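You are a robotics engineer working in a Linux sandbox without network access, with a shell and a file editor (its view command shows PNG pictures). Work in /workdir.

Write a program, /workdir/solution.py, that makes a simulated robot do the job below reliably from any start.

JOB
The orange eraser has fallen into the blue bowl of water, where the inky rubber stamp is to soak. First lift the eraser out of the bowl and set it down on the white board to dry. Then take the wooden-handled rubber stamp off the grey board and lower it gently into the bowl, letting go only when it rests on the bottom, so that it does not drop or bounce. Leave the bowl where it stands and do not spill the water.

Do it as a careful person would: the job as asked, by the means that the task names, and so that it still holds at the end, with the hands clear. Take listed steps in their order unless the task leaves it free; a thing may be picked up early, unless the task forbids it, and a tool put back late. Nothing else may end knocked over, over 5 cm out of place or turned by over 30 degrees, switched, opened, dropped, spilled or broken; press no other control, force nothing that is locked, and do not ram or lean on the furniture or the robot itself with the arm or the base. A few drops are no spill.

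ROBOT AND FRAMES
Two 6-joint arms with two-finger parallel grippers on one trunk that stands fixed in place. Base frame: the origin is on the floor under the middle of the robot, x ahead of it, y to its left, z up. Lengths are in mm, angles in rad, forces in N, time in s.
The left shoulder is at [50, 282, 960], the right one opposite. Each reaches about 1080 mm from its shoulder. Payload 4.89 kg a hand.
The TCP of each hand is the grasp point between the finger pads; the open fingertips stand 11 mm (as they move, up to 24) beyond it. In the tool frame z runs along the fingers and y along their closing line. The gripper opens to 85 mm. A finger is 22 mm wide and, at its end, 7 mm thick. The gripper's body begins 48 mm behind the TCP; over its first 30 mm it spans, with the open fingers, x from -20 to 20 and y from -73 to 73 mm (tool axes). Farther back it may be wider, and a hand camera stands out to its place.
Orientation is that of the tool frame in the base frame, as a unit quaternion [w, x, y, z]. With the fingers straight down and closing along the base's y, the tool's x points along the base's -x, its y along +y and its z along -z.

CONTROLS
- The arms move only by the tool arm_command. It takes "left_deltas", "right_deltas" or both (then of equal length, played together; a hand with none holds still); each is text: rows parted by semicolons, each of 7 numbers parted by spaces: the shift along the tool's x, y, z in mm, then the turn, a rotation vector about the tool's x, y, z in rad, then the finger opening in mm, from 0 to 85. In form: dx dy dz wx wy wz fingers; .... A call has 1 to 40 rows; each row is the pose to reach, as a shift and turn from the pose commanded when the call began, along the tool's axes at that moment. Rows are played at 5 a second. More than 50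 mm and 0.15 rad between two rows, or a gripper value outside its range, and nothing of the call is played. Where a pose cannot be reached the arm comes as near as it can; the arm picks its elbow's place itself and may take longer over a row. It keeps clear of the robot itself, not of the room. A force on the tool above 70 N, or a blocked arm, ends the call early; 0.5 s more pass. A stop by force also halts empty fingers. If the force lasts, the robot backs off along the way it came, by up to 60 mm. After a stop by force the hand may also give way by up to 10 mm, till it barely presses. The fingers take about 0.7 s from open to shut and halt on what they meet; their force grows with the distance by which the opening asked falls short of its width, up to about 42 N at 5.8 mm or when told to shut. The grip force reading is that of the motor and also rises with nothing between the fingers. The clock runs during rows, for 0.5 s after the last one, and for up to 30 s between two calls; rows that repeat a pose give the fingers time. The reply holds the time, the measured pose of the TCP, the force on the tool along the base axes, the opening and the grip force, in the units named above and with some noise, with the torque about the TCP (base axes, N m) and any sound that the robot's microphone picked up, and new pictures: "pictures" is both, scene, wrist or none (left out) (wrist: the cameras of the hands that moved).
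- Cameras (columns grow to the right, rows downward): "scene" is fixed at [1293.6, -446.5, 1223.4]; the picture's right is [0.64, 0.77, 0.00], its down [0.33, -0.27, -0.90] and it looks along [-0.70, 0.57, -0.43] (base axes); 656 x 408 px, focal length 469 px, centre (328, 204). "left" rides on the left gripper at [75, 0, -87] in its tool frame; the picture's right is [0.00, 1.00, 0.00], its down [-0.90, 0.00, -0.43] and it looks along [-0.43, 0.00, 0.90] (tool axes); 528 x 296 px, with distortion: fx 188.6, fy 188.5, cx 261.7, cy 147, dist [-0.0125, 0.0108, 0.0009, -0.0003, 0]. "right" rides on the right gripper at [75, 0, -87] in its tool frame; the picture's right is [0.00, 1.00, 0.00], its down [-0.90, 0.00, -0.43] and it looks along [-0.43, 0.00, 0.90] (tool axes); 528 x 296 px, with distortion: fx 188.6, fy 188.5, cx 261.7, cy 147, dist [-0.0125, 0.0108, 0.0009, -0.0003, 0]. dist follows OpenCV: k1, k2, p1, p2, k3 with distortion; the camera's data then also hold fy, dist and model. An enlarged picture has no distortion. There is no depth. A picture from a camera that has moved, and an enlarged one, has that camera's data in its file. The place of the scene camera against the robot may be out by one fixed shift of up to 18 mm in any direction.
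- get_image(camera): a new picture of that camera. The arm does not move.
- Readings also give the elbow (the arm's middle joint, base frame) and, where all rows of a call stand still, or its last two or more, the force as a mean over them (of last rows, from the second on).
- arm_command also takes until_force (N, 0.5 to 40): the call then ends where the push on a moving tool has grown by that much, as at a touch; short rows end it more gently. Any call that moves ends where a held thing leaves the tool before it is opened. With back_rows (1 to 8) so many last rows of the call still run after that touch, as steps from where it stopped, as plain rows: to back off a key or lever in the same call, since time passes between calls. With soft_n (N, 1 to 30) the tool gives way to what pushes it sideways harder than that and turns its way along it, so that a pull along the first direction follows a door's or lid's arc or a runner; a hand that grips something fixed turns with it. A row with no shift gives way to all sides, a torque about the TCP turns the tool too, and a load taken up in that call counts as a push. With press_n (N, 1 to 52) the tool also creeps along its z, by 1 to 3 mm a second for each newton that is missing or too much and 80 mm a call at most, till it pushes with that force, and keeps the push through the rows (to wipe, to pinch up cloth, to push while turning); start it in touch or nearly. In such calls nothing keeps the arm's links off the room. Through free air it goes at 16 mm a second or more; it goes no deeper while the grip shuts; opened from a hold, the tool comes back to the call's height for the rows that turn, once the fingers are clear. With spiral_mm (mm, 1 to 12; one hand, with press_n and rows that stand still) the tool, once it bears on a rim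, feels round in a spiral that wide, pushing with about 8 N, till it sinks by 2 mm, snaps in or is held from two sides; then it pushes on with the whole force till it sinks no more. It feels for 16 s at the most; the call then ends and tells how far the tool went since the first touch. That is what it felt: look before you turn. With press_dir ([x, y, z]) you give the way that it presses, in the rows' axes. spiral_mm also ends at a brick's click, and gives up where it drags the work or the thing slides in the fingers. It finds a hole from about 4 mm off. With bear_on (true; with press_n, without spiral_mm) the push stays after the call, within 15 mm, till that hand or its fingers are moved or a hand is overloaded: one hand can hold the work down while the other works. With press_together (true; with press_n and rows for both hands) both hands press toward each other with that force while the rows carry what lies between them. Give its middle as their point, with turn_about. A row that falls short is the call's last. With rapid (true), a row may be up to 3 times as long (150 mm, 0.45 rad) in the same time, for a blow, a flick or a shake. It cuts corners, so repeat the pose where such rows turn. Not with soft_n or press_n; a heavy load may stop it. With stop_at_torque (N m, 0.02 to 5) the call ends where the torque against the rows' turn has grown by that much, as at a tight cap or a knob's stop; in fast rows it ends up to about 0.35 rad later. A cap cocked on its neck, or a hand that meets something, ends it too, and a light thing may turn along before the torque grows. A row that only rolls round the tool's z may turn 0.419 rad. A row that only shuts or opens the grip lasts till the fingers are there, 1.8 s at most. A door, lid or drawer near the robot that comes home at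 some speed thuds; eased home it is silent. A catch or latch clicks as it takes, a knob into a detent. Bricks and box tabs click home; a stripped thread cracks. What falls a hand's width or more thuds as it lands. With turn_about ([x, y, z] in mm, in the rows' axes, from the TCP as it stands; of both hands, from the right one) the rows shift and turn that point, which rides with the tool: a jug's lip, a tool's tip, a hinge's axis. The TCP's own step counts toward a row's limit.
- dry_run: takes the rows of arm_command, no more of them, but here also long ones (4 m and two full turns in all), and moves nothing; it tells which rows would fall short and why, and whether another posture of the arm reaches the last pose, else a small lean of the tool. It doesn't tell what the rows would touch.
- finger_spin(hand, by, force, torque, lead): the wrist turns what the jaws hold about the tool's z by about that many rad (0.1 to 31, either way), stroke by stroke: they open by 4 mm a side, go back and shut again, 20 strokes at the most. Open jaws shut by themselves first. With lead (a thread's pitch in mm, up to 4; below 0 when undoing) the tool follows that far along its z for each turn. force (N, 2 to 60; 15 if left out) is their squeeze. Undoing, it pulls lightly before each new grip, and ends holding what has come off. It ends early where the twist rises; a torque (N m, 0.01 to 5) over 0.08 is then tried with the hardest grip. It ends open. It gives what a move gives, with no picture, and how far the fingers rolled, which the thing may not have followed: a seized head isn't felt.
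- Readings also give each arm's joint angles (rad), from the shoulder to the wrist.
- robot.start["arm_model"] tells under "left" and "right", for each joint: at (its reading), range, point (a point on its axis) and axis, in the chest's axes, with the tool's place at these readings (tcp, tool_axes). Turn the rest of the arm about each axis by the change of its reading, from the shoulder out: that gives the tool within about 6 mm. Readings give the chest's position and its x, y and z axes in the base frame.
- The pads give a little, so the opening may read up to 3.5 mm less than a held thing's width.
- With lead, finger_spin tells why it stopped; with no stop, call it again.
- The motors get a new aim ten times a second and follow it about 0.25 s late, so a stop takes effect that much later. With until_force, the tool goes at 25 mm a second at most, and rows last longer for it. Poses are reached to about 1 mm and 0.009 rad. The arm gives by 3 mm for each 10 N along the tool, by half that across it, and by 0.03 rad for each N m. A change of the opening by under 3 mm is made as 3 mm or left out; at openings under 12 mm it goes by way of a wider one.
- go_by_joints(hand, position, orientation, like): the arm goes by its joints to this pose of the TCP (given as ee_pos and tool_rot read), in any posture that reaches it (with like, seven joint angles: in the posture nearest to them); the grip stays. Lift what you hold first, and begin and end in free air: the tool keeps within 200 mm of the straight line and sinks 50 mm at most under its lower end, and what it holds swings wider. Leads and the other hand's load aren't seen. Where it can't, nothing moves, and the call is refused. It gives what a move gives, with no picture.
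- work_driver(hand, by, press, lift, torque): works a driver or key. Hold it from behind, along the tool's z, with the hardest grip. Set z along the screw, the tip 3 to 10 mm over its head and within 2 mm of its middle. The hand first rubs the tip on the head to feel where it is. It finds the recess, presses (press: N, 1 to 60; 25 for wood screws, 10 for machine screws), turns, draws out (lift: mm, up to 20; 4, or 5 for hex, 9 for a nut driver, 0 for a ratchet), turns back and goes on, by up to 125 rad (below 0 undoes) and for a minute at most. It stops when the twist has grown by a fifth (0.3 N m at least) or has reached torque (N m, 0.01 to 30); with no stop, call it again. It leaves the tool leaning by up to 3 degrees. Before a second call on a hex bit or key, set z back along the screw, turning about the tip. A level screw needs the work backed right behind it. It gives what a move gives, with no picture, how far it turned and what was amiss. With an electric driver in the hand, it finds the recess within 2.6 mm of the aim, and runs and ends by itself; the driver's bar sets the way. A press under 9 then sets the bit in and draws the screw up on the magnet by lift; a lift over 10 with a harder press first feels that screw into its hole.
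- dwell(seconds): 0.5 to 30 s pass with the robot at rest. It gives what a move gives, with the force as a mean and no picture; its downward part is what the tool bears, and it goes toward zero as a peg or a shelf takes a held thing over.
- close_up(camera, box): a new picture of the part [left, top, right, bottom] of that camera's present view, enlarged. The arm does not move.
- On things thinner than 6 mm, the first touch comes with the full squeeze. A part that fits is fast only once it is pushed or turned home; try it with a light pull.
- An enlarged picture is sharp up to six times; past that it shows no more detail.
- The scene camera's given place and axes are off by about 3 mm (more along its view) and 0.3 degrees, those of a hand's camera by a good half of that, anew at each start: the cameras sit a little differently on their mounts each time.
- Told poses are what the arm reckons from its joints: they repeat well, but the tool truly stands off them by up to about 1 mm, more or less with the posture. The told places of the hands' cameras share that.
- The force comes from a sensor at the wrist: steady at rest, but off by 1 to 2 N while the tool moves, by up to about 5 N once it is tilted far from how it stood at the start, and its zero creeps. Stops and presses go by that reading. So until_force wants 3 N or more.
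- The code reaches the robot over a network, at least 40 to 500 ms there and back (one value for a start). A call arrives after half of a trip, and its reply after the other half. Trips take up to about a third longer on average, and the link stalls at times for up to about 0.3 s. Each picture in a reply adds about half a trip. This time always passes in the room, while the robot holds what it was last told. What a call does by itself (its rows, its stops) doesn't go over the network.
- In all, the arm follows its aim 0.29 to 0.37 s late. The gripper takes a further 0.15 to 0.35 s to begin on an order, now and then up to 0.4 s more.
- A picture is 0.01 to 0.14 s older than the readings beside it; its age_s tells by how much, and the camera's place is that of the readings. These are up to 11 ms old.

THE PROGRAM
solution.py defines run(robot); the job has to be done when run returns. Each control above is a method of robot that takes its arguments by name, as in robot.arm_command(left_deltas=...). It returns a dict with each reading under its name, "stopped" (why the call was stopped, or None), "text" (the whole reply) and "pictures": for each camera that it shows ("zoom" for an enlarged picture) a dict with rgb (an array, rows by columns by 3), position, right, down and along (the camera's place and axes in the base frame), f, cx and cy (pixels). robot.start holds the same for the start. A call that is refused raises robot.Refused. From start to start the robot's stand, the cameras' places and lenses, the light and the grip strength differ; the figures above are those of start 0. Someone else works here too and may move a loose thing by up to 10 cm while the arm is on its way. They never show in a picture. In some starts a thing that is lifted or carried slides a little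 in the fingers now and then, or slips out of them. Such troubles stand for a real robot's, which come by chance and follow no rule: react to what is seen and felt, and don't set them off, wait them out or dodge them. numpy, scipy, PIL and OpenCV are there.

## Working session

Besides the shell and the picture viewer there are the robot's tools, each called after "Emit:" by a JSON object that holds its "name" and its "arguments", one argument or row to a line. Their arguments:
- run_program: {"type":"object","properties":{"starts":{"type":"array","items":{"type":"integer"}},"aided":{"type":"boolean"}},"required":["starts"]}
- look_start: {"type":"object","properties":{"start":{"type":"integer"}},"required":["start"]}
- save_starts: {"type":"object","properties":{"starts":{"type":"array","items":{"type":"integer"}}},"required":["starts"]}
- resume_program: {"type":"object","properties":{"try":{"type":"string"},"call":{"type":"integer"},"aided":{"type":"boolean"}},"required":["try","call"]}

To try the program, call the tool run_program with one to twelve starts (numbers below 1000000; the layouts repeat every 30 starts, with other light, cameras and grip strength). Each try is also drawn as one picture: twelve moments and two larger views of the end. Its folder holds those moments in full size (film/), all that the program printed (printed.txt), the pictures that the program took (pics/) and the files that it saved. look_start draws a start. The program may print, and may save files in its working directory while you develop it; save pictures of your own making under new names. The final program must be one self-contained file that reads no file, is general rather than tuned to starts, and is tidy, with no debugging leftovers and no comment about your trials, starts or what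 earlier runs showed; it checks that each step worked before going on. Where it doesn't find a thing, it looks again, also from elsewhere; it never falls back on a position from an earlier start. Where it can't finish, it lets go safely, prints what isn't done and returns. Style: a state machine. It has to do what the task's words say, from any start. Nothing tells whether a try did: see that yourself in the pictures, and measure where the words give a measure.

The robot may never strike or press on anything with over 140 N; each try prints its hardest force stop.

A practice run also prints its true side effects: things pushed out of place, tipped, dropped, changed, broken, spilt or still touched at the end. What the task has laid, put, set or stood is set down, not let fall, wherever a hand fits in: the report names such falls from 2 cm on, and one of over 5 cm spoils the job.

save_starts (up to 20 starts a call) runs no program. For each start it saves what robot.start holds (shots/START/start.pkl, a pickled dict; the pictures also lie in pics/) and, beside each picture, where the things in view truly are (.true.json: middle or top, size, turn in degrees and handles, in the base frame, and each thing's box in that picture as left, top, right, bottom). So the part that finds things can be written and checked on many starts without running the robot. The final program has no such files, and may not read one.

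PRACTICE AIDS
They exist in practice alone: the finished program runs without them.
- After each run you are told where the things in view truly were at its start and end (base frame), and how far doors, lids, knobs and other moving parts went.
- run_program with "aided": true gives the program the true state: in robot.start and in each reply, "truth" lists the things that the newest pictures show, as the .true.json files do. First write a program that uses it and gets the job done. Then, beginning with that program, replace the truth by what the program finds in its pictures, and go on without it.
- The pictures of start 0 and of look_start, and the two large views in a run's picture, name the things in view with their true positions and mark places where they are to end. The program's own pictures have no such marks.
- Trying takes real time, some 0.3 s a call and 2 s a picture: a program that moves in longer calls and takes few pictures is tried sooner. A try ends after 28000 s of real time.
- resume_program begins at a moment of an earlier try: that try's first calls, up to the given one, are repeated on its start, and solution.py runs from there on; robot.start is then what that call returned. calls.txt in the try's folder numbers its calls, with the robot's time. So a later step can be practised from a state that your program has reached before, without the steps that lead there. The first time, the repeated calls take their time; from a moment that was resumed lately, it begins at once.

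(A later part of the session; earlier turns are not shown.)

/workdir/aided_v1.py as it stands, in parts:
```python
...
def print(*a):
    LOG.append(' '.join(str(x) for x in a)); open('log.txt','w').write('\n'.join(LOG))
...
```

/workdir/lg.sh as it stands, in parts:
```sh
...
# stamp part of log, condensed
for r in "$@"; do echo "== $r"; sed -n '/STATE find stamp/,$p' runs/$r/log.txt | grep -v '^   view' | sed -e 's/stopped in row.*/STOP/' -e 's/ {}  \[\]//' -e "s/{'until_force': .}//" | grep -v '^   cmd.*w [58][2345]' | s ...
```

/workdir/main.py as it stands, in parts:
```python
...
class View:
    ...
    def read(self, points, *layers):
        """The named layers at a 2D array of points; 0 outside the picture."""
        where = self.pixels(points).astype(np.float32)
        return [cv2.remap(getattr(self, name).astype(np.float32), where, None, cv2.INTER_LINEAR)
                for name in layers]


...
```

```bash
cd /workdir; f(){ grep -v '^   view\|blob' runs/$1/log.txt | sed -e 's/stopped in row.*/STOP/' -e 's/ {}  \[\]//' -e "s/{'until_force': .}//" | cut -c1-140; }; echo == 3; f 017_start3 | sed -n '/FAULT/,$p' | grep 'plan\|TRUE rubber\|STOP\|support\|thing\|release'; for r in 9 11 13; do echo == $r; f 017_start$r | sed -n '/FAULT/,$p' | grep 'plan\|support\|release'; done
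```

```text
== 3
   support 0.1 [0.02, 0.32, -0.01] 0.0
      TRUE rubber stamp ([858.0, 0.0, 791.0], -82.0, 87)
   thing stamp [882.4, 4.0, 790.7] [97.2, 0.1, 89.9] 0.74 0.7
   plan None 0.0
   plan None 0.0
   plan ('left', 2.643, [853.7, 0.3, 801.4], [7.0, -0.0, 0.0], 40, 'lying_on_table') 0.6
      TRUE rubber stamp ([842.0, 222.0, 861.0], 58.0, 88)
   support -0.4 [-0.31, 0.12, -0.32] 20.8
   cmd 163.1 left 40 [847.8, 220.0, 787.1] [147.0, -0.0, 0.0] F [0.0, 0.0, 1.0] w 20.8  STOP
   support 3.2 [0.18, -0.08, 3.19] 20.8
STATE release stamp
      TRUE rubber stamp ([843.0, 222.0, 778.0], 58.0, 89)
   thing stamp [823.5, 235.6, 777.5] [-121.9, 0.0, 90.0] 0.87 0.8
   plan None 0.0
   plan ('left', 1.581, [816.0, 240.3, 789.1], [-32.0, 37.0, -0.0], 53, 'upright_on_table') 0.2
      TRUE rubber stamp ([845.0, 220.0, 882.0], -2.0, 1)
   support -1.0 [3.5, -1.85, -0.94] 30.5
   cmd 223.4 left 40 [845.1, 208.3, 834.2] [-92.0, -52.0, 0.0] F [3.9, -1.7, 0.2] w 30.5  STOP
   support 2.0 [3.09, -1.42, 2.27] 30.5
STATE release stamp
      TRUE rubber stamp ([845.0, 219.0, 801.0], -2.0, 0)
   thing stamp [846.1, 220.2, 823.9] [177.8, -0.1, 0.0] 0.95 0.2
   plan ('left', 0.006, [846.2, 220.2, 822.5], [0.0, 3.0, 0.0], 53, 'upright_in_bowl') 0.1
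      TRUE rubber stamp ([847.0, 2.0, 883.0], -2.0, 0)
      TRUE rubber stamp ([846.0, 1.0, 831.0], -2.0, 1)
   support -0.1 [0.01, 0.11, -0.03] 31.3
   cmd 278.3 left 35 [847.1, 1.1, 828.8] [-0.0, 3.0, 0.0] F [-0.1, 0.0, 0.5] w 31.3  STOP
   support 2.3 [-0.01, 0.07, 2.4] 31.3
STATE release stamp
      TRUE rubber stamp ([846.0, 0.0, 807.0], -2.0, 0)
   thing stamp [847.7, 0.8, 829.8] [-1.3, -0.2, 0.0] 0.86 0.6
   thing eraser [850.4, -190.3, 766.3] [90.6, -0.0, 0.0] 0.92 0.1
== 9
   support -0.1 [-0.03, -0.1, -0.17] 30.8
   support 3.3 [0.12, -0.13, 2.94] 30.8
STATE release stamp
   plan ('left', 0.024, [848.7, 169.4, 820.5], [-20.0, 6.0, 0.0], 53, 'upright_in_bowl') 0.4
   support -0.1 [0.07, -0.3, -0.15] 30.8
   support 2.6 [0.16, -0.33, 2.43] 30.8
STATE release stamp
== 11
   support 2.3 [-0.5, -2.42, 2.01] 30.7
   support 5.0 [-0.99, -2.14, 4.51] 30.7
STATE release stamp
   plan ('left', 0.001, [793.4, 169.4, 819.8], [-10.0, -0.0, 0.0], 53, 'upright_in_bowl') 0.1
   support -0.1 [-0.33, -1.31, -0.15] 29.6
   support 3.0 [-0.21, -0.37, 2.82] 29.6
STATE release stamp
== 13
   support -0.7 [0.91, -1.44, -0.93] 31.3
   support -0.4 [0.78, -1.43, -0.54] 31.3
   support -0.4 [0.47, 0.29, -0.22] 31.3
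   support 2.2 [-0.44, 0.32, 2.15] 31.3
STATE release stamp
   plan ('left', 0.004, [844.0, 219.8, 821.6], [0.0, -0.0, 0.0], 53, 'upright_in_bowl') 0.1
   support 0.1 [-0.27, -0.39, -0.04] 31.3
   support 2.7 [-1.21, -2.44, 2.66] 31.3
STATE release stamp
```

View /workdir/runs/017_start3/film.png

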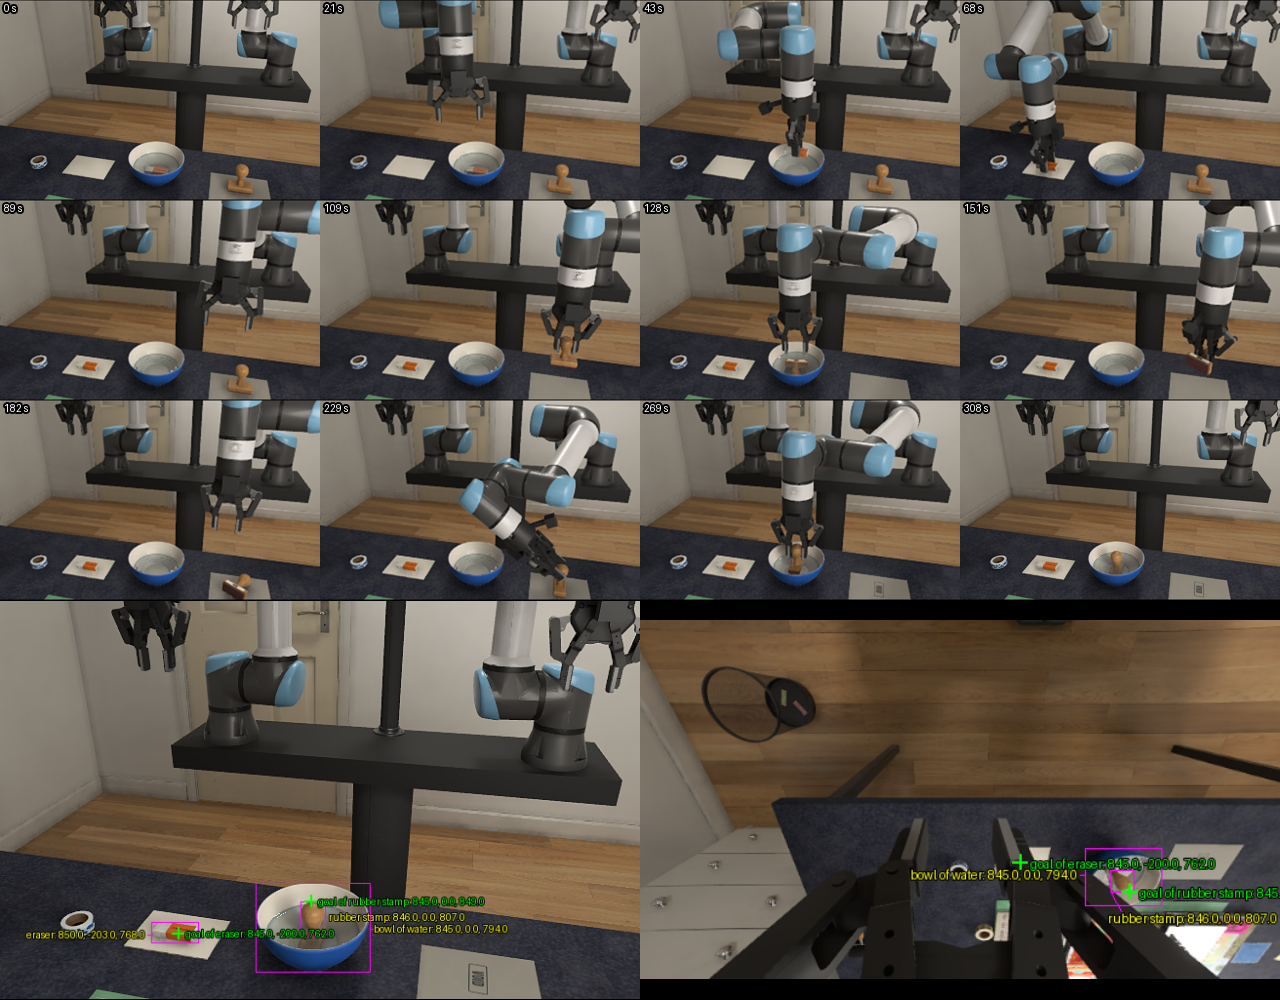

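```bash
cd /workdir && cp main.py main_v4.py && python3 - <<'EOF'
import re,ast,collections
s=open('main.py').read(); t=ast.parse(s)
names=collections.Counter(re.findall(r'[A-Za-z_]\w*',s))
defs=set()
for n in ast.walk(t):
    if isinstance(n,(ast.FunctionDef,ast.ClassDef)): defs.add(n.name)
    if isinstance(n,ast.Name) and isinstance(n.ctx,ast.Store): defs.add(n.id)
    if isinstance(n,ast.Attribute) and isinstance(n.ctx,ast.Store): defs.add(n.attr)
    if isinstance(n,ast.arg): defs.add(n.arg)
print('used once:',[d for d in defs if names[d]<2])
print('long:',[(i+1,len(l)) for i,l in enumerate(s.split('\n')) if len(l)>118])
print([l for l in s.split('\n') if re.search(r'open\(|pickle|truth|trial|debug',l)])
print(len(s.split('\n')))
EOF
sed -n '/^def placings/,/^def plan_put/p' main.py; cp main.py solution.py
```

```text
used once: []
long: []
['            trial = misfit(change + step)', '            if trial @ trial < now @ now:', '                change, now = change + step, trial']
1187
def placings(shape, rot, middle, spot):
    """Poses of a thing in one attitude at every yaw, touching the level of spot with middle over it."""
    for yaw in np.radians(range(0, 360, 10)):
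        turned = turn(yaw * UP) @ rot
        height = -((shape.body - middle) @ turned.T)[:, 2].min()
        yield Pose(spot + height * UP - turned @ middle, turned)


def eraser_along_board(room, pose, ups):
    for up in ups:
        for target in placings(ERASER, turn(turn_onto(up, UP)) @ pose.rot, ERASER_MIDDLE, room.board.pos):
            yield abs(target.rot[:, 0] @ room.board.rot[:, 1]), target


# The goals. Each gives, with a cost, the poses into which a thing that is now at pose may be put.

def flat_on_board(room, pose):
    return eraser_along_board(room, pose, [up for up in (pose.rot[:, 2], -pose.rot[:, 2]) if up[2] > -0.5])


def edgewise_on_board(room, pose):
    """For an eraser on its edge that can only be laid flat in a second go."""
    return eraser_along_board(room, pose, [up for up in (pose.rot[:, 1], -pose.rot[:, 1]) if up[2] > 0.7])


def upright_in_bowl(room, pose):
    """Only for a stamp that is about upright: a fallen one is first stood up on the table."""
    if tilt_of(pose) < 0.25:
        upright = turn(turn_onto(pose.rot[:, 2], UP)) @ pose.rot
        for target in placings(STAMP, upright, STAMP_FOOT, room.bowl_floor):
            yield 0.0, target


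def upright_on_table(room, pose):
    """Also leaning by no more than lets the stamp settle on its foot."""
    righting = turn_onto(pose.rot[:, 2], UP)
    for lean in (0, 0.25, 0.5) if abs(pose.rot[2, 0]) > 0.8 else (0, 0.25):
        rot = turn(righting * (1 - lean / max(tilt_of(pose), 0.25))) @ pose.rot
        for target in placings(STAMP, rot, STAMP_FOOT, room.free_spot):
            yield 3 * lean ** 2, target


def lying_on_table(room, pose):
    """For a fallen stamp: with the knob towards the robot, so that a hand can come from that end."""
    axis = pose.rot[:, 2]
    if tilt_of(pose) > 0.5:
        rot = pose.rot if axis[2] < 0 else turn(turn_onto(axis, axis * [1, 1, 0])) @ pose.rot
        for target in placings(STAMP, rot, STAMP.centre, room.free_spot):
            if target.rot[0, 2] < -0.5:
                yield 1 + target.rot[0, 2], target


def plan_put(room, hand, shape, tool, pose, targets, opening, turn_cost):
```

```bash
cd /workdir && sed -i 's/\btrial\b/after/g' main.py && grep -n '\bafter\b' main.py | head; cp main.py solution.py && python3 -c "import solution" && ls runs | sed 's/.*start//' | sort -n | uniq | tr '\n' ' '
```

```text
364:            after = misfit(change + step)
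365:            if after @ after < now @ now:
366:                change, now = change + step, after
1146:        """After the eraser comes the stamp; after the stamp, a last look at the eraser."""
0 1 2 3 4 5 6 7 8 9 10 11 12 13 17 23 48 101 102 103 104 105 106 314 777 2025 5191 31337 90210 424243 650008 999999 
```

Emit:
{"name": "run_program", "arguments": {
  "starts": [20,21,22,24,25,26,27,28,29,44,45,46]
}}

```text
start 20: the program ran to its end; ended at 152 s after 69 calls; force stops 0; side effects: none; picture: runs/018_start20/film.png
truly, at the start (base frame, mm): white mount board top [795.0, -250.0, 762.0], turned -90.0 degrees; rubber stamp middle [795.0, 170.0, 801.0], turned -90.0 degrees; bowl of water middle [795.0, -50.0, 794.0], turned -90.0 degrees; grey mount board middle [795.0, 170.0, 761.0], turned -90.0 degrees; green marker middle [975.0, 210.0, 789.0], turned -179.0 degrees; cap of the green marker middle [976.0, 159.0, 790.0], turned -179.0 degrees; blue marker middle [993.0, 211.0, 790.0], turned 0.0 degrees
truly, at the end (base frame, mm): eraser middle [796.0, -253.0, 768.0], turned -90.0 degrees; white mount board top [795.0, -250.0, 762.0], turned -90.0 degrees; rubber stamp middle [795.0, -50.0, 807.0], turned -90.0 degrees; bowl of water middle [795.0, -50.0, 794.0], turned -90.0 degrees; blue paper tape middle [815.0, -400.0, 767.0], turned -90.0 degrees; white mount board middle [795.0, -250.0, 761.0], turned -90.0 degrees
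truly, parts that move: tuck flap of the marker box turns from 0 (shut) to 90 (open) degrees: 94 at the start, 94 to 94 on the way, 94 at the end; lid of the marker box turns from 0 (shut) to 180 (open) degrees: 74 at the start, 74 to 74 on the way, 74 at the end; quilt page of the glue book turns from 0 (shut) to 180 (open) degrees: -0 at the start, -0 to -0 on the way, -0 at the end; second page of the glue book turns from 0 (shut) to 180 (open) degrees: -0 at the start, -0 to -0 on the way, -0 at the end; third page of the glue book turns from 0 (shut) to 180 (open) degrees: -0 at the start, -0 to -0 on the way, -0 at the end
Done: the eraser lies on the white board and the stamp stands in the bowl.

start 21: the program ran to its end; ended at 169 s after 69 calls; force stops 0; side effects: none; picture: runs/018_start21/film.png
truly, at the start (base frame, mm): white mount board top [895.0, -200.0, 762.0], turned -90.0 degrees; rubber stamp middle [895.0, 220.0, 801.0], turned -90.0 degrees; bowl of water middle [895.0, 0.0, 794.0], turned -90.0 degrees; grey mount board middle [895.0, 220.0, 761.0], turned -90.0 degrees
truly, at the end (base frame, mm): eraser middle [894.0, -200.0, 768.0], turned -90.0 degrees; white mount board top [895.0, -200.0, 762.0], turned -90.0 degrees; rubber stamp middle [895.0, 0.0, 807.0], turned -89.0 degrees; bowl of water middle [895.0, 0.0, 794.0], turned -90.0 degrees
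truly, parts that move: tuck flap of the marker box turns from 0 (shut) to 90 (open) degrees: 94 at the start, 94 to 94 on the way, 94 at the end; lid of the marker box turns from 0 (shut) to 180 (open) degrees: 74 at the start, 74 to 74 on the way, 74 at the end; quilt page of the glue book turns from 0 (shut) to 180 (open) degrees: -0 at the start, -0 to -0 on the way, -0 at the end; second page of the glue book turns from 0 (shut) to 180 (open) degrees: -0 at the start, -0 to -0 on the way, -0 at the end; third page of the glue book turns from 0 (shut) to 180 (open) degrees: -0 at the start, -0 to -0 on the way, -0 at the end
Done: the eraser lies on the white board and the stamp stands in the bowl.

start 22: the program ran to its end; ended at 146 s after 67 calls; force stops 0; side effects: none; picture: runs/018_start22/film.png
truly, at the start (base frame, mm): white mount board top [845.0, -200.0, 762.0], turned -90.0 degrees; rubber stamp middle [845.0, 220.0, 801.0], turned -90.0 degrees; bowl of water middle [845.0, 0.0, 794.0], turned -90.0 degrees
truly, at the end (base frame, mm): eraser middle [844.0, -201.0, 768.0], turned -90.0 degrees; white mount board top [845.0, -200.0, 762.0], turned -90.0 degrees; rubber stamp middle [846.0, 0.0, 807.0], turned -91.0 degrees; bowl of water middle [845.0, 0.0, 794.0], turned -90.0 degrees
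truly, parts that move: tuck flap of the marker box turns from 0 (shut) to 90 (open) degrees: 94 at the start, 94 to 94 on the way, 94 at the end; lid of the marker box turns from 0 (shut) to 180 (open) degrees: 74 at the start, 74 to 74 on the way, 74 at the end; quilt page of the glue book turns from 0 (shut) to 180 (open) degrees: -0 at the start, -0 to -0 on the way, -0 at the end; second page of the glue book turns from 0 (shut) to 180 (open) degrees: -0 at the start, -0 to -0 on the way, -0 at the end; third page of the glue book turns from 0 (shut) to 180 (open) degrees: -0 at the start, -0 to -0 on the way, -0 at the end
Done: the eraser lies on the white board and the stamp stands in the bowl.

start 24: the program ran to its end; ended at 151 s after 67 calls; force stops 0; side effects: none; picture: runs/018_start24/film.png
truly, at the start (base frame, mm): white mount board top [845.0, -200.0, 762.0], turned -90.0 degrees; rubber stamp middle [845.0, 220.0, 801.0], turned -90.0 degrees; bowl of water middle [845.0, 0.0, 794.0], turned -90.0 degrees; grey mount board middle [845.0, 220.0, 761.0], turned -90.0 degrees; white mount board middle [845.0, -200.0, 761.0], turned -90.0 degrees
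truly, at the end (base frame, mm): eraser middle [845.0, -203.0, 768.0], turned -90.0 degrees; white mount board top [845.0, -200.0, 762.0], turned -90.0 degrees; rubber stamp middle [846.0, 0.0, 807.0], turned -89.0 degrees; bowl of water middle [845.0, 0.0, 794.0], turned -90.0 degrees
truly, parts that move: tuck flap of the marker box turns from 0 (shut) to 90 (open) degrees: 94 at the start, 94 to 94 on the way, 94 at the end; lid of the marker box turns from 0 (shut) to 180 (open) degrees: 74 at the start, 74 to 74 on the way, 74 at the end; quilt page of the glue book turns from 0 (shut) to 180 (open) degrees: -0 at the start, -0 to -0 on the way, -0 at the end; second page of the glue book turns from 0 (shut) to 180 (open) degrees: -0 at the start, -0 to -0 on the way, -0 at the end; third page of the glue book turns from 0 (shut) to 180 (open) degrees: -0 at the start, -0 to -0 on the way, -0 at the end
Done: the eraser lies on the white board and the stamp stands in the bowl.

start 25: the program ran to its end; ended at 149 s after 67 calls; force stops 0; side effects: none; picture: runs/018_start25/film.png
truly, at the start (base frame, mm): white mount board top [845.0, -250.0, 762.0], turned -90.0 degrees; rubber stamp middle [845.0, 170.0, 801.0], turned -90.0 degrees; bowl of water middle [845.0, -50.0, 794.0], turned -90.0 degrees; blue paper tape middle [865.0, -400.0, 767.0], turned -90.0 degrees; white mount board middle [845.0, -250.0, 761.0], turned -90.0 degrees
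truly, at the end (base frame, mm): eraser middle [846.0, -252.0, 768.0], turned -90.0 degrees; white mount board top [845.0, -250.0, 762.0], turned -90.0 degrees; rubber stamp middle [845.0, -51.0, 807.0], turned -90.0 degrees; bowl of water middle [845.0, -50.0, 794.0], turned -90.0 degrees
truly, parts that move: tuck flap of the marker box turns from 0 (shut) to 90 (open) degrees: 94 at the start, 94 to 94 on the way, 94 at the end; lid of the marker box turns from 0 (shut) to 180 (open) degrees: 74 at the start, 74 to 74 on the way, 74 at the end; quilt page of the glue book turns from 0 (shut) to 180 (open) degrees: -0 at the start, -0 to -0 on the way, -0 at the end; second page of the glue book turns from 0 (shut) to 180 (open) degrees: -0 at the start, -0 to -0 on the way, -0 at the end; third page of the glue book turns from 0 (shut) to 180 (open) degrees: -0 at the start, -0 to -0 on the way, -0 at the end
Done: the eraser lies on the white board and the stamp stands in the bowl.

start 26: the program ran to its end; ended at 166 s after 67 calls; force stops 0; side effects: none; picture: runs/018_start26/film.png
truly, at the start (base frame, mm): white mount board top [845.0, -200.0, 762.0], turned -90.0 degrees; rubber stamp middle [845.0, 220.0, 801.0], turned -90.0 degrees; bowl of water middle [845.0, 0.0, 794.0], turned -90.0 degrees; grey mount board middle [845.0, 220.0, 761.0], turned -90.0 degrees
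truly, at the end (base frame, mm): eraser middle [847.0, -203.0, 768.0], turned -90.0 degrees; white mount board top [846.0, -200.0, 762.0], turned -90.0 degrees; rubber stamp middle [846.0, 0.0, 807.0], turned -90.0 degrees; bowl of water middle [845.0, 0.0, 794.0], turned -90.0 degrees
truly, parts that move: tuck flap of the marker box turns from 0 (shut) to 90 (open) degrees: 94 at the start, 94 to 94 on the way, 94 at the end; lid of the marker box turns from 0 (shut) to 180 (open) degrees: 74 at the start, 74 to 74 on the way, 74 at the end; quilt page of the glue book turns from 0 (shut) to 180 (open) degrees: -0 at the start, -0 to -0 on the way, -0 at the end; second page of the glue book turns from 0 (shut) to 180 (open) degrees: -0 at the start, -0 to -0 on the way, -0 at the end; third page of the glue book turns from 0 (shut) to 180 (open) degrees: -0 at the start, -0 to -0 on the way, -0 at the end
Done: the eraser lies on the white board and the stamp stands in the bowl.

start 27: the program ran to its end; ended at 141 s after 67 calls; force stops 0; side effects: none; picture: runs/018_start27/film.png
truly, at the start (base frame, mm): white mount board top [845.0, -250.0, 762.0], turned -90.0 degrees; rubber stamp middle [845.0, 170.0, 801.0], turned -90.0 degrees; bowl of water middle [845.0, -50.0, 794.0], turned -90.0 degrees; blue paper tape middle [865.0, -400.0, 767.0], turned -90.0 degrees; white mount board middle [845.0, -250.0, 761.0], turned -90.0 degrees; grey mount board middle [845.0, 170.0, 761.0], turned -90.0 degrees
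truly, at the end (base frame, mm): eraser middle [849.0, -249.0, 768.0], turned -90.0 degrees; white mount board top [847.0, -250.0, 762.0], turned -90.0 degrees; rubber stamp middle [846.0, -50.0, 807.0], turned -90.0 degrees; bowl of water middle [845.0, -50.0, 794.0], turned -90.0 degrees
truly, parts that move: tuck flap of the marker box turns from 0 (shut) to 90 (open) degrees: 94 at the start, 94 to 94 on the way, 94 at the end; lid of the marker box turns from 0 (shut) to 180 (open) degrees: 74 at the start, 74 to 74 on the way, 74 at the end; quilt page of the glue book turns from 0 (shut) to 180 (open) degrees: -0 at the start, -0 to -0 on the way, -0 at the end; second page of the glue book turns from 0 (shut) to 180 (open) degrees: -0 at the start, -0 to -0 on the way, -0 at the end; third page of the glue book turns from 0 (shut) to 180 (open) degrees: -0 at the start, -0 to -0 on the way, -0 at the end
Done: the eraser lies on the white board and the stamp stands in the bowl.

start 28: the program ran to its end; ended at 144 s after 67 calls; force stops 0; side effects: none; picture: runs/018_start28/film.png
truly, at the start (base frame, mm): white mount board top [845.0, -250.0, 762.0], turned -90.0 degrees; rubber stamp middle [845.0, 170.0, 801.0], turned -90.0 degrees; bowl of water middle [845.0, -50.0, 794.0], turned -90.0 degrees
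truly, at the end (base frame, mm): eraser middle [843.0, -251.0, 768.0], turned -90.0 degrees; white mount board top [845.0, -250.0, 762.0], turned -90.0 degrees; rubber stamp middle [844.0, -50.0, 807.0], turned -90.0 degrees; bowl of water middle [845.0, -50.0, 794.0], turned -90.0 degrees
truly, parts that move: tuck flap of the marker box turns from 0 (shut) to 90 (open) degrees: 94 at the start, 94 to 94 on the way, 94 at the end; lid of the marker box turns from 0 (shut) to 180 (open) degrees: 74 at the start, 74 to 74 on the way, 74 at the end; quilt page of the glue book turns from 0 (shut) to 180 (open) degrees: -0 at the start, -0 to -0 on the way, -0 at the end; second page of the glue book turns from 0 (shut) to 180 (open) degrees: -0 at the start, -0 to -0 on the way, -0 at the end; third page of the glue book turns from 0 (shut) to 180 (open) degrees: -0 at the start, -0 to -0 on the way, -0 at the end
Done: the eraser lies on the white board and the stamp stands in the bowl.

start 29: the program ran to its end; ended at 154 s after 68 calls; force stops 0; side effects: none; picture: runs/018_start29/film.png
truly, at the start (base frame, mm): white mount board top [845.0, -250.0, 762.0], turned -90.0 degrees; rubber stamp middle [845.0, 170.0, 801.0], turned -90.0 degrees; bowl of water middle [845.0, -50.0, 794.0], turned -90.0 degrees
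truly, at the end (base frame, mm): eraser middle [847.0, -250.0, 768.0], turned -90.0 degrees; white mount board top [846.0, -250.0, 762.0], turned -90.0 degrees; rubber stamp middle [846.0, -50.0, 807.0], turned -90.0 degrees; bowl of water middle [845.0, -50.0, 794.0], turned -90.0 degrees
truly, parts that move: tuck flap of the marker box turns from 0 (shut) to 90 (open) degrees: 94 at the start, 94 to 94 on the way, 94 at the end; lid of the marker box turns from 0 (shut) to 180 (open) degrees: 74 at the start, 74 to 74 on the way, 74 at the end; quilt page of the glue book turns from 0 (shut) to 180 (open) degrees: -0 at the start, -0 to -0 on the way, -0 at the end; second page of the glue book turns from 0 (shut) to 180 (open) degrees: -0 at the start, -0 to -0 on the way, -0 at the end; third page of the glue book turns from 0 (shut) to 180 (open) degrees: -0 at the start, -0 to -0 on the way, -0 at the end
Done: the eraser lies on the white board and the stamp stands in the bowl.

start 44: the program ran to its end; ended at 157 s after 69 calls; force stops 0; side effects: none; picture: runs/018_start44/film.png
truly, at the start (base frame, mm): white mount board top [845.0, -250.0, 762.0], turned -90.0 degrees; rubber stamp middle [845.0, 170.0, 801.0], turned -90.0 degrees; bowl of water middle [845.0, -50.0, 794.0], turned -90.0 degrees; white mount board middle [845.0, -250.0, 761.0], turned -90.0 degrees; blue paper tape middle [865.0, -400.0, 767.0], turned -90.0 degrees
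truly, at the end (base frame, mm): eraser middle [850.0, -251.0, 768.0], turned -90.0 degrees; white mount board top [845.0, -250.0, 762.0], turned -90.0 degrees; rubber stamp middle [845.0, -50.0, 807.0], turned -90.0 degrees; bowl of water middle [845.0, -50.0, 794.0], turned -90.0 degrees
truly, parts that move: tuck flap of the marker box turns from 0 (shut) to 90 (open) degrees: 94 at the start, 94 to 94 on the way, 94 at the end; lid of the marker box turns from 0 (shut) to 180 (open) degrees: 74 at the start, 74 to 74 on the way, 74 at the end; quilt page of the glue book turns from 0 (shut) to 180 (open) degrees: -0 at the start, -0 to -0 on the way, -0 at the end; second page of the glue book turns from 0 (shut) to 180 (open) degrees: -0 at the start, -0 to -0 on the way, -0 at the end; third page of the glue book turns from 0 (shut) to 180 (open) degrees: -0 at the start, -0 to -0 on the way, -0 at the end
Done: the eraser lies on the white board and the stamp stands in the bowl.

start 45: the program ran to its end; ended at 148 s after 69 calls; force stops 0; side effects: none; picture: runs/018_start45/film.png
truly, at the start (base frame, mm): white mount board top [845.0, -150.0, 762.0], turned -90.0 degrees; rubber stamp middle [845.0, 270.0, 801.0], turned -90.0 degrees; bowl of water middle [845.0, 50.0, 794.0], turned -90.0 degrees; grey mount board middle [845.0, 270.0, 761.0], turned -90.0 degrees
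truly, at the end (base frame, mm): eraser middle [848.0, -151.0, 768.0], turned -90.0 degrees; white mount board top [845.0, -150.0, 762.0], turned -90.0 degrees; rubber stamp middle [845.0, 51.0, 807.0], turned -90.0 degrees; bowl of water middle [845.0, 50.0, 794.0], turned -90.0 degrees
truly, parts that move: tuck flap of the marker box turns from 0 (shut) to 90 (open) degrees: 94 at the start, 94 to 94 on the way, 94 at the end; lid of the marker box turns from 0 (shut) to 180 (open) degrees: 74 at the start, 74 to 74 on the way, 74 at the end; quilt page of the glue book turns from 0 (shut) to 180 (open) degrees: -0 at the start, -0 to -0 on the way, -0 at the end; second page of the glue book turns from 0 (shut) to 180 (open) degrees: -0 at the start, -0 to -0 on the way, -0 at the end; third page of the glue book turns from 0 (shut) to 180 (open) degrees: -0 at the start, -0 to -0 on the way, -0 at the end
Done: the eraser lies on the white board and the stamp stands in the bowl.

start 46: the program ran to its end; ended at 165 s after 67 calls; force stops 0; side effects: none; picture: runs/018_start46/film.png
truly, at the start (base frame, mm): white mount board top [795.0, -250.0, 762.0], turned -90.0 degrees; rubber stamp middle [795.0, 170.0, 801.0], turned -90.0 degrees; bowl of water middle [795.0, -50.0, 794.0], turned -90.0 degrees; white mount board middle [795.0, -250.0, 761.0], turned -90.0 degrees; blue paper tape middle [815.0, -400.0, 767.0], turned -90.0 degrees; grey mount board middle [795.0, 170.0, 761.0], turned -90.0 degrees
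truly, at the end (base frame, mm): eraser middle [794.0, -252.0, 768.0], turned -90.0 degrees; white mount board top [795.0, -250.0, 762.0], turned -90.0 degrees; rubber stamp middle [796.0, -50.0, 807.0], turned -90.0 degrees; bowl of water middle [795.0, -50.0, 794.0], turned -90.0 degrees; blue paper tape middle [815.0, -400.0, 767.0], turned -90.0 degrees; white mount board middle [795.0, -250.0, 761.0], turned -90.0 degrees
truly, parts that move: tuck flap of the marker box turns from 0 (shut) to 90 (open) degrees: 94 at the start, 94 to 94 on the way, 94 at the end; lid of the marker box turns from 0 (shut) to 180 (open) degrees: 74 at the start, 74 to 74 on the way, 74 at the end; quilt page of the glue book turns from 0 (shut) to 180 (open) degrees: -0 at the start, -0 to -0 on the way, -0 at the end; second page of the glue book turns from 0 (shut) to 180 (open) degrees: -0 at the start, -0 to -0 on the way, -0 at the end; third page of the glue book turns from 0 (shut) to 180 (open) degrees: -0 at the start, -0 to -0 on the way, -0 at the end
Done: the eraser lies on the white board and the stamp stands in the bowl.
```

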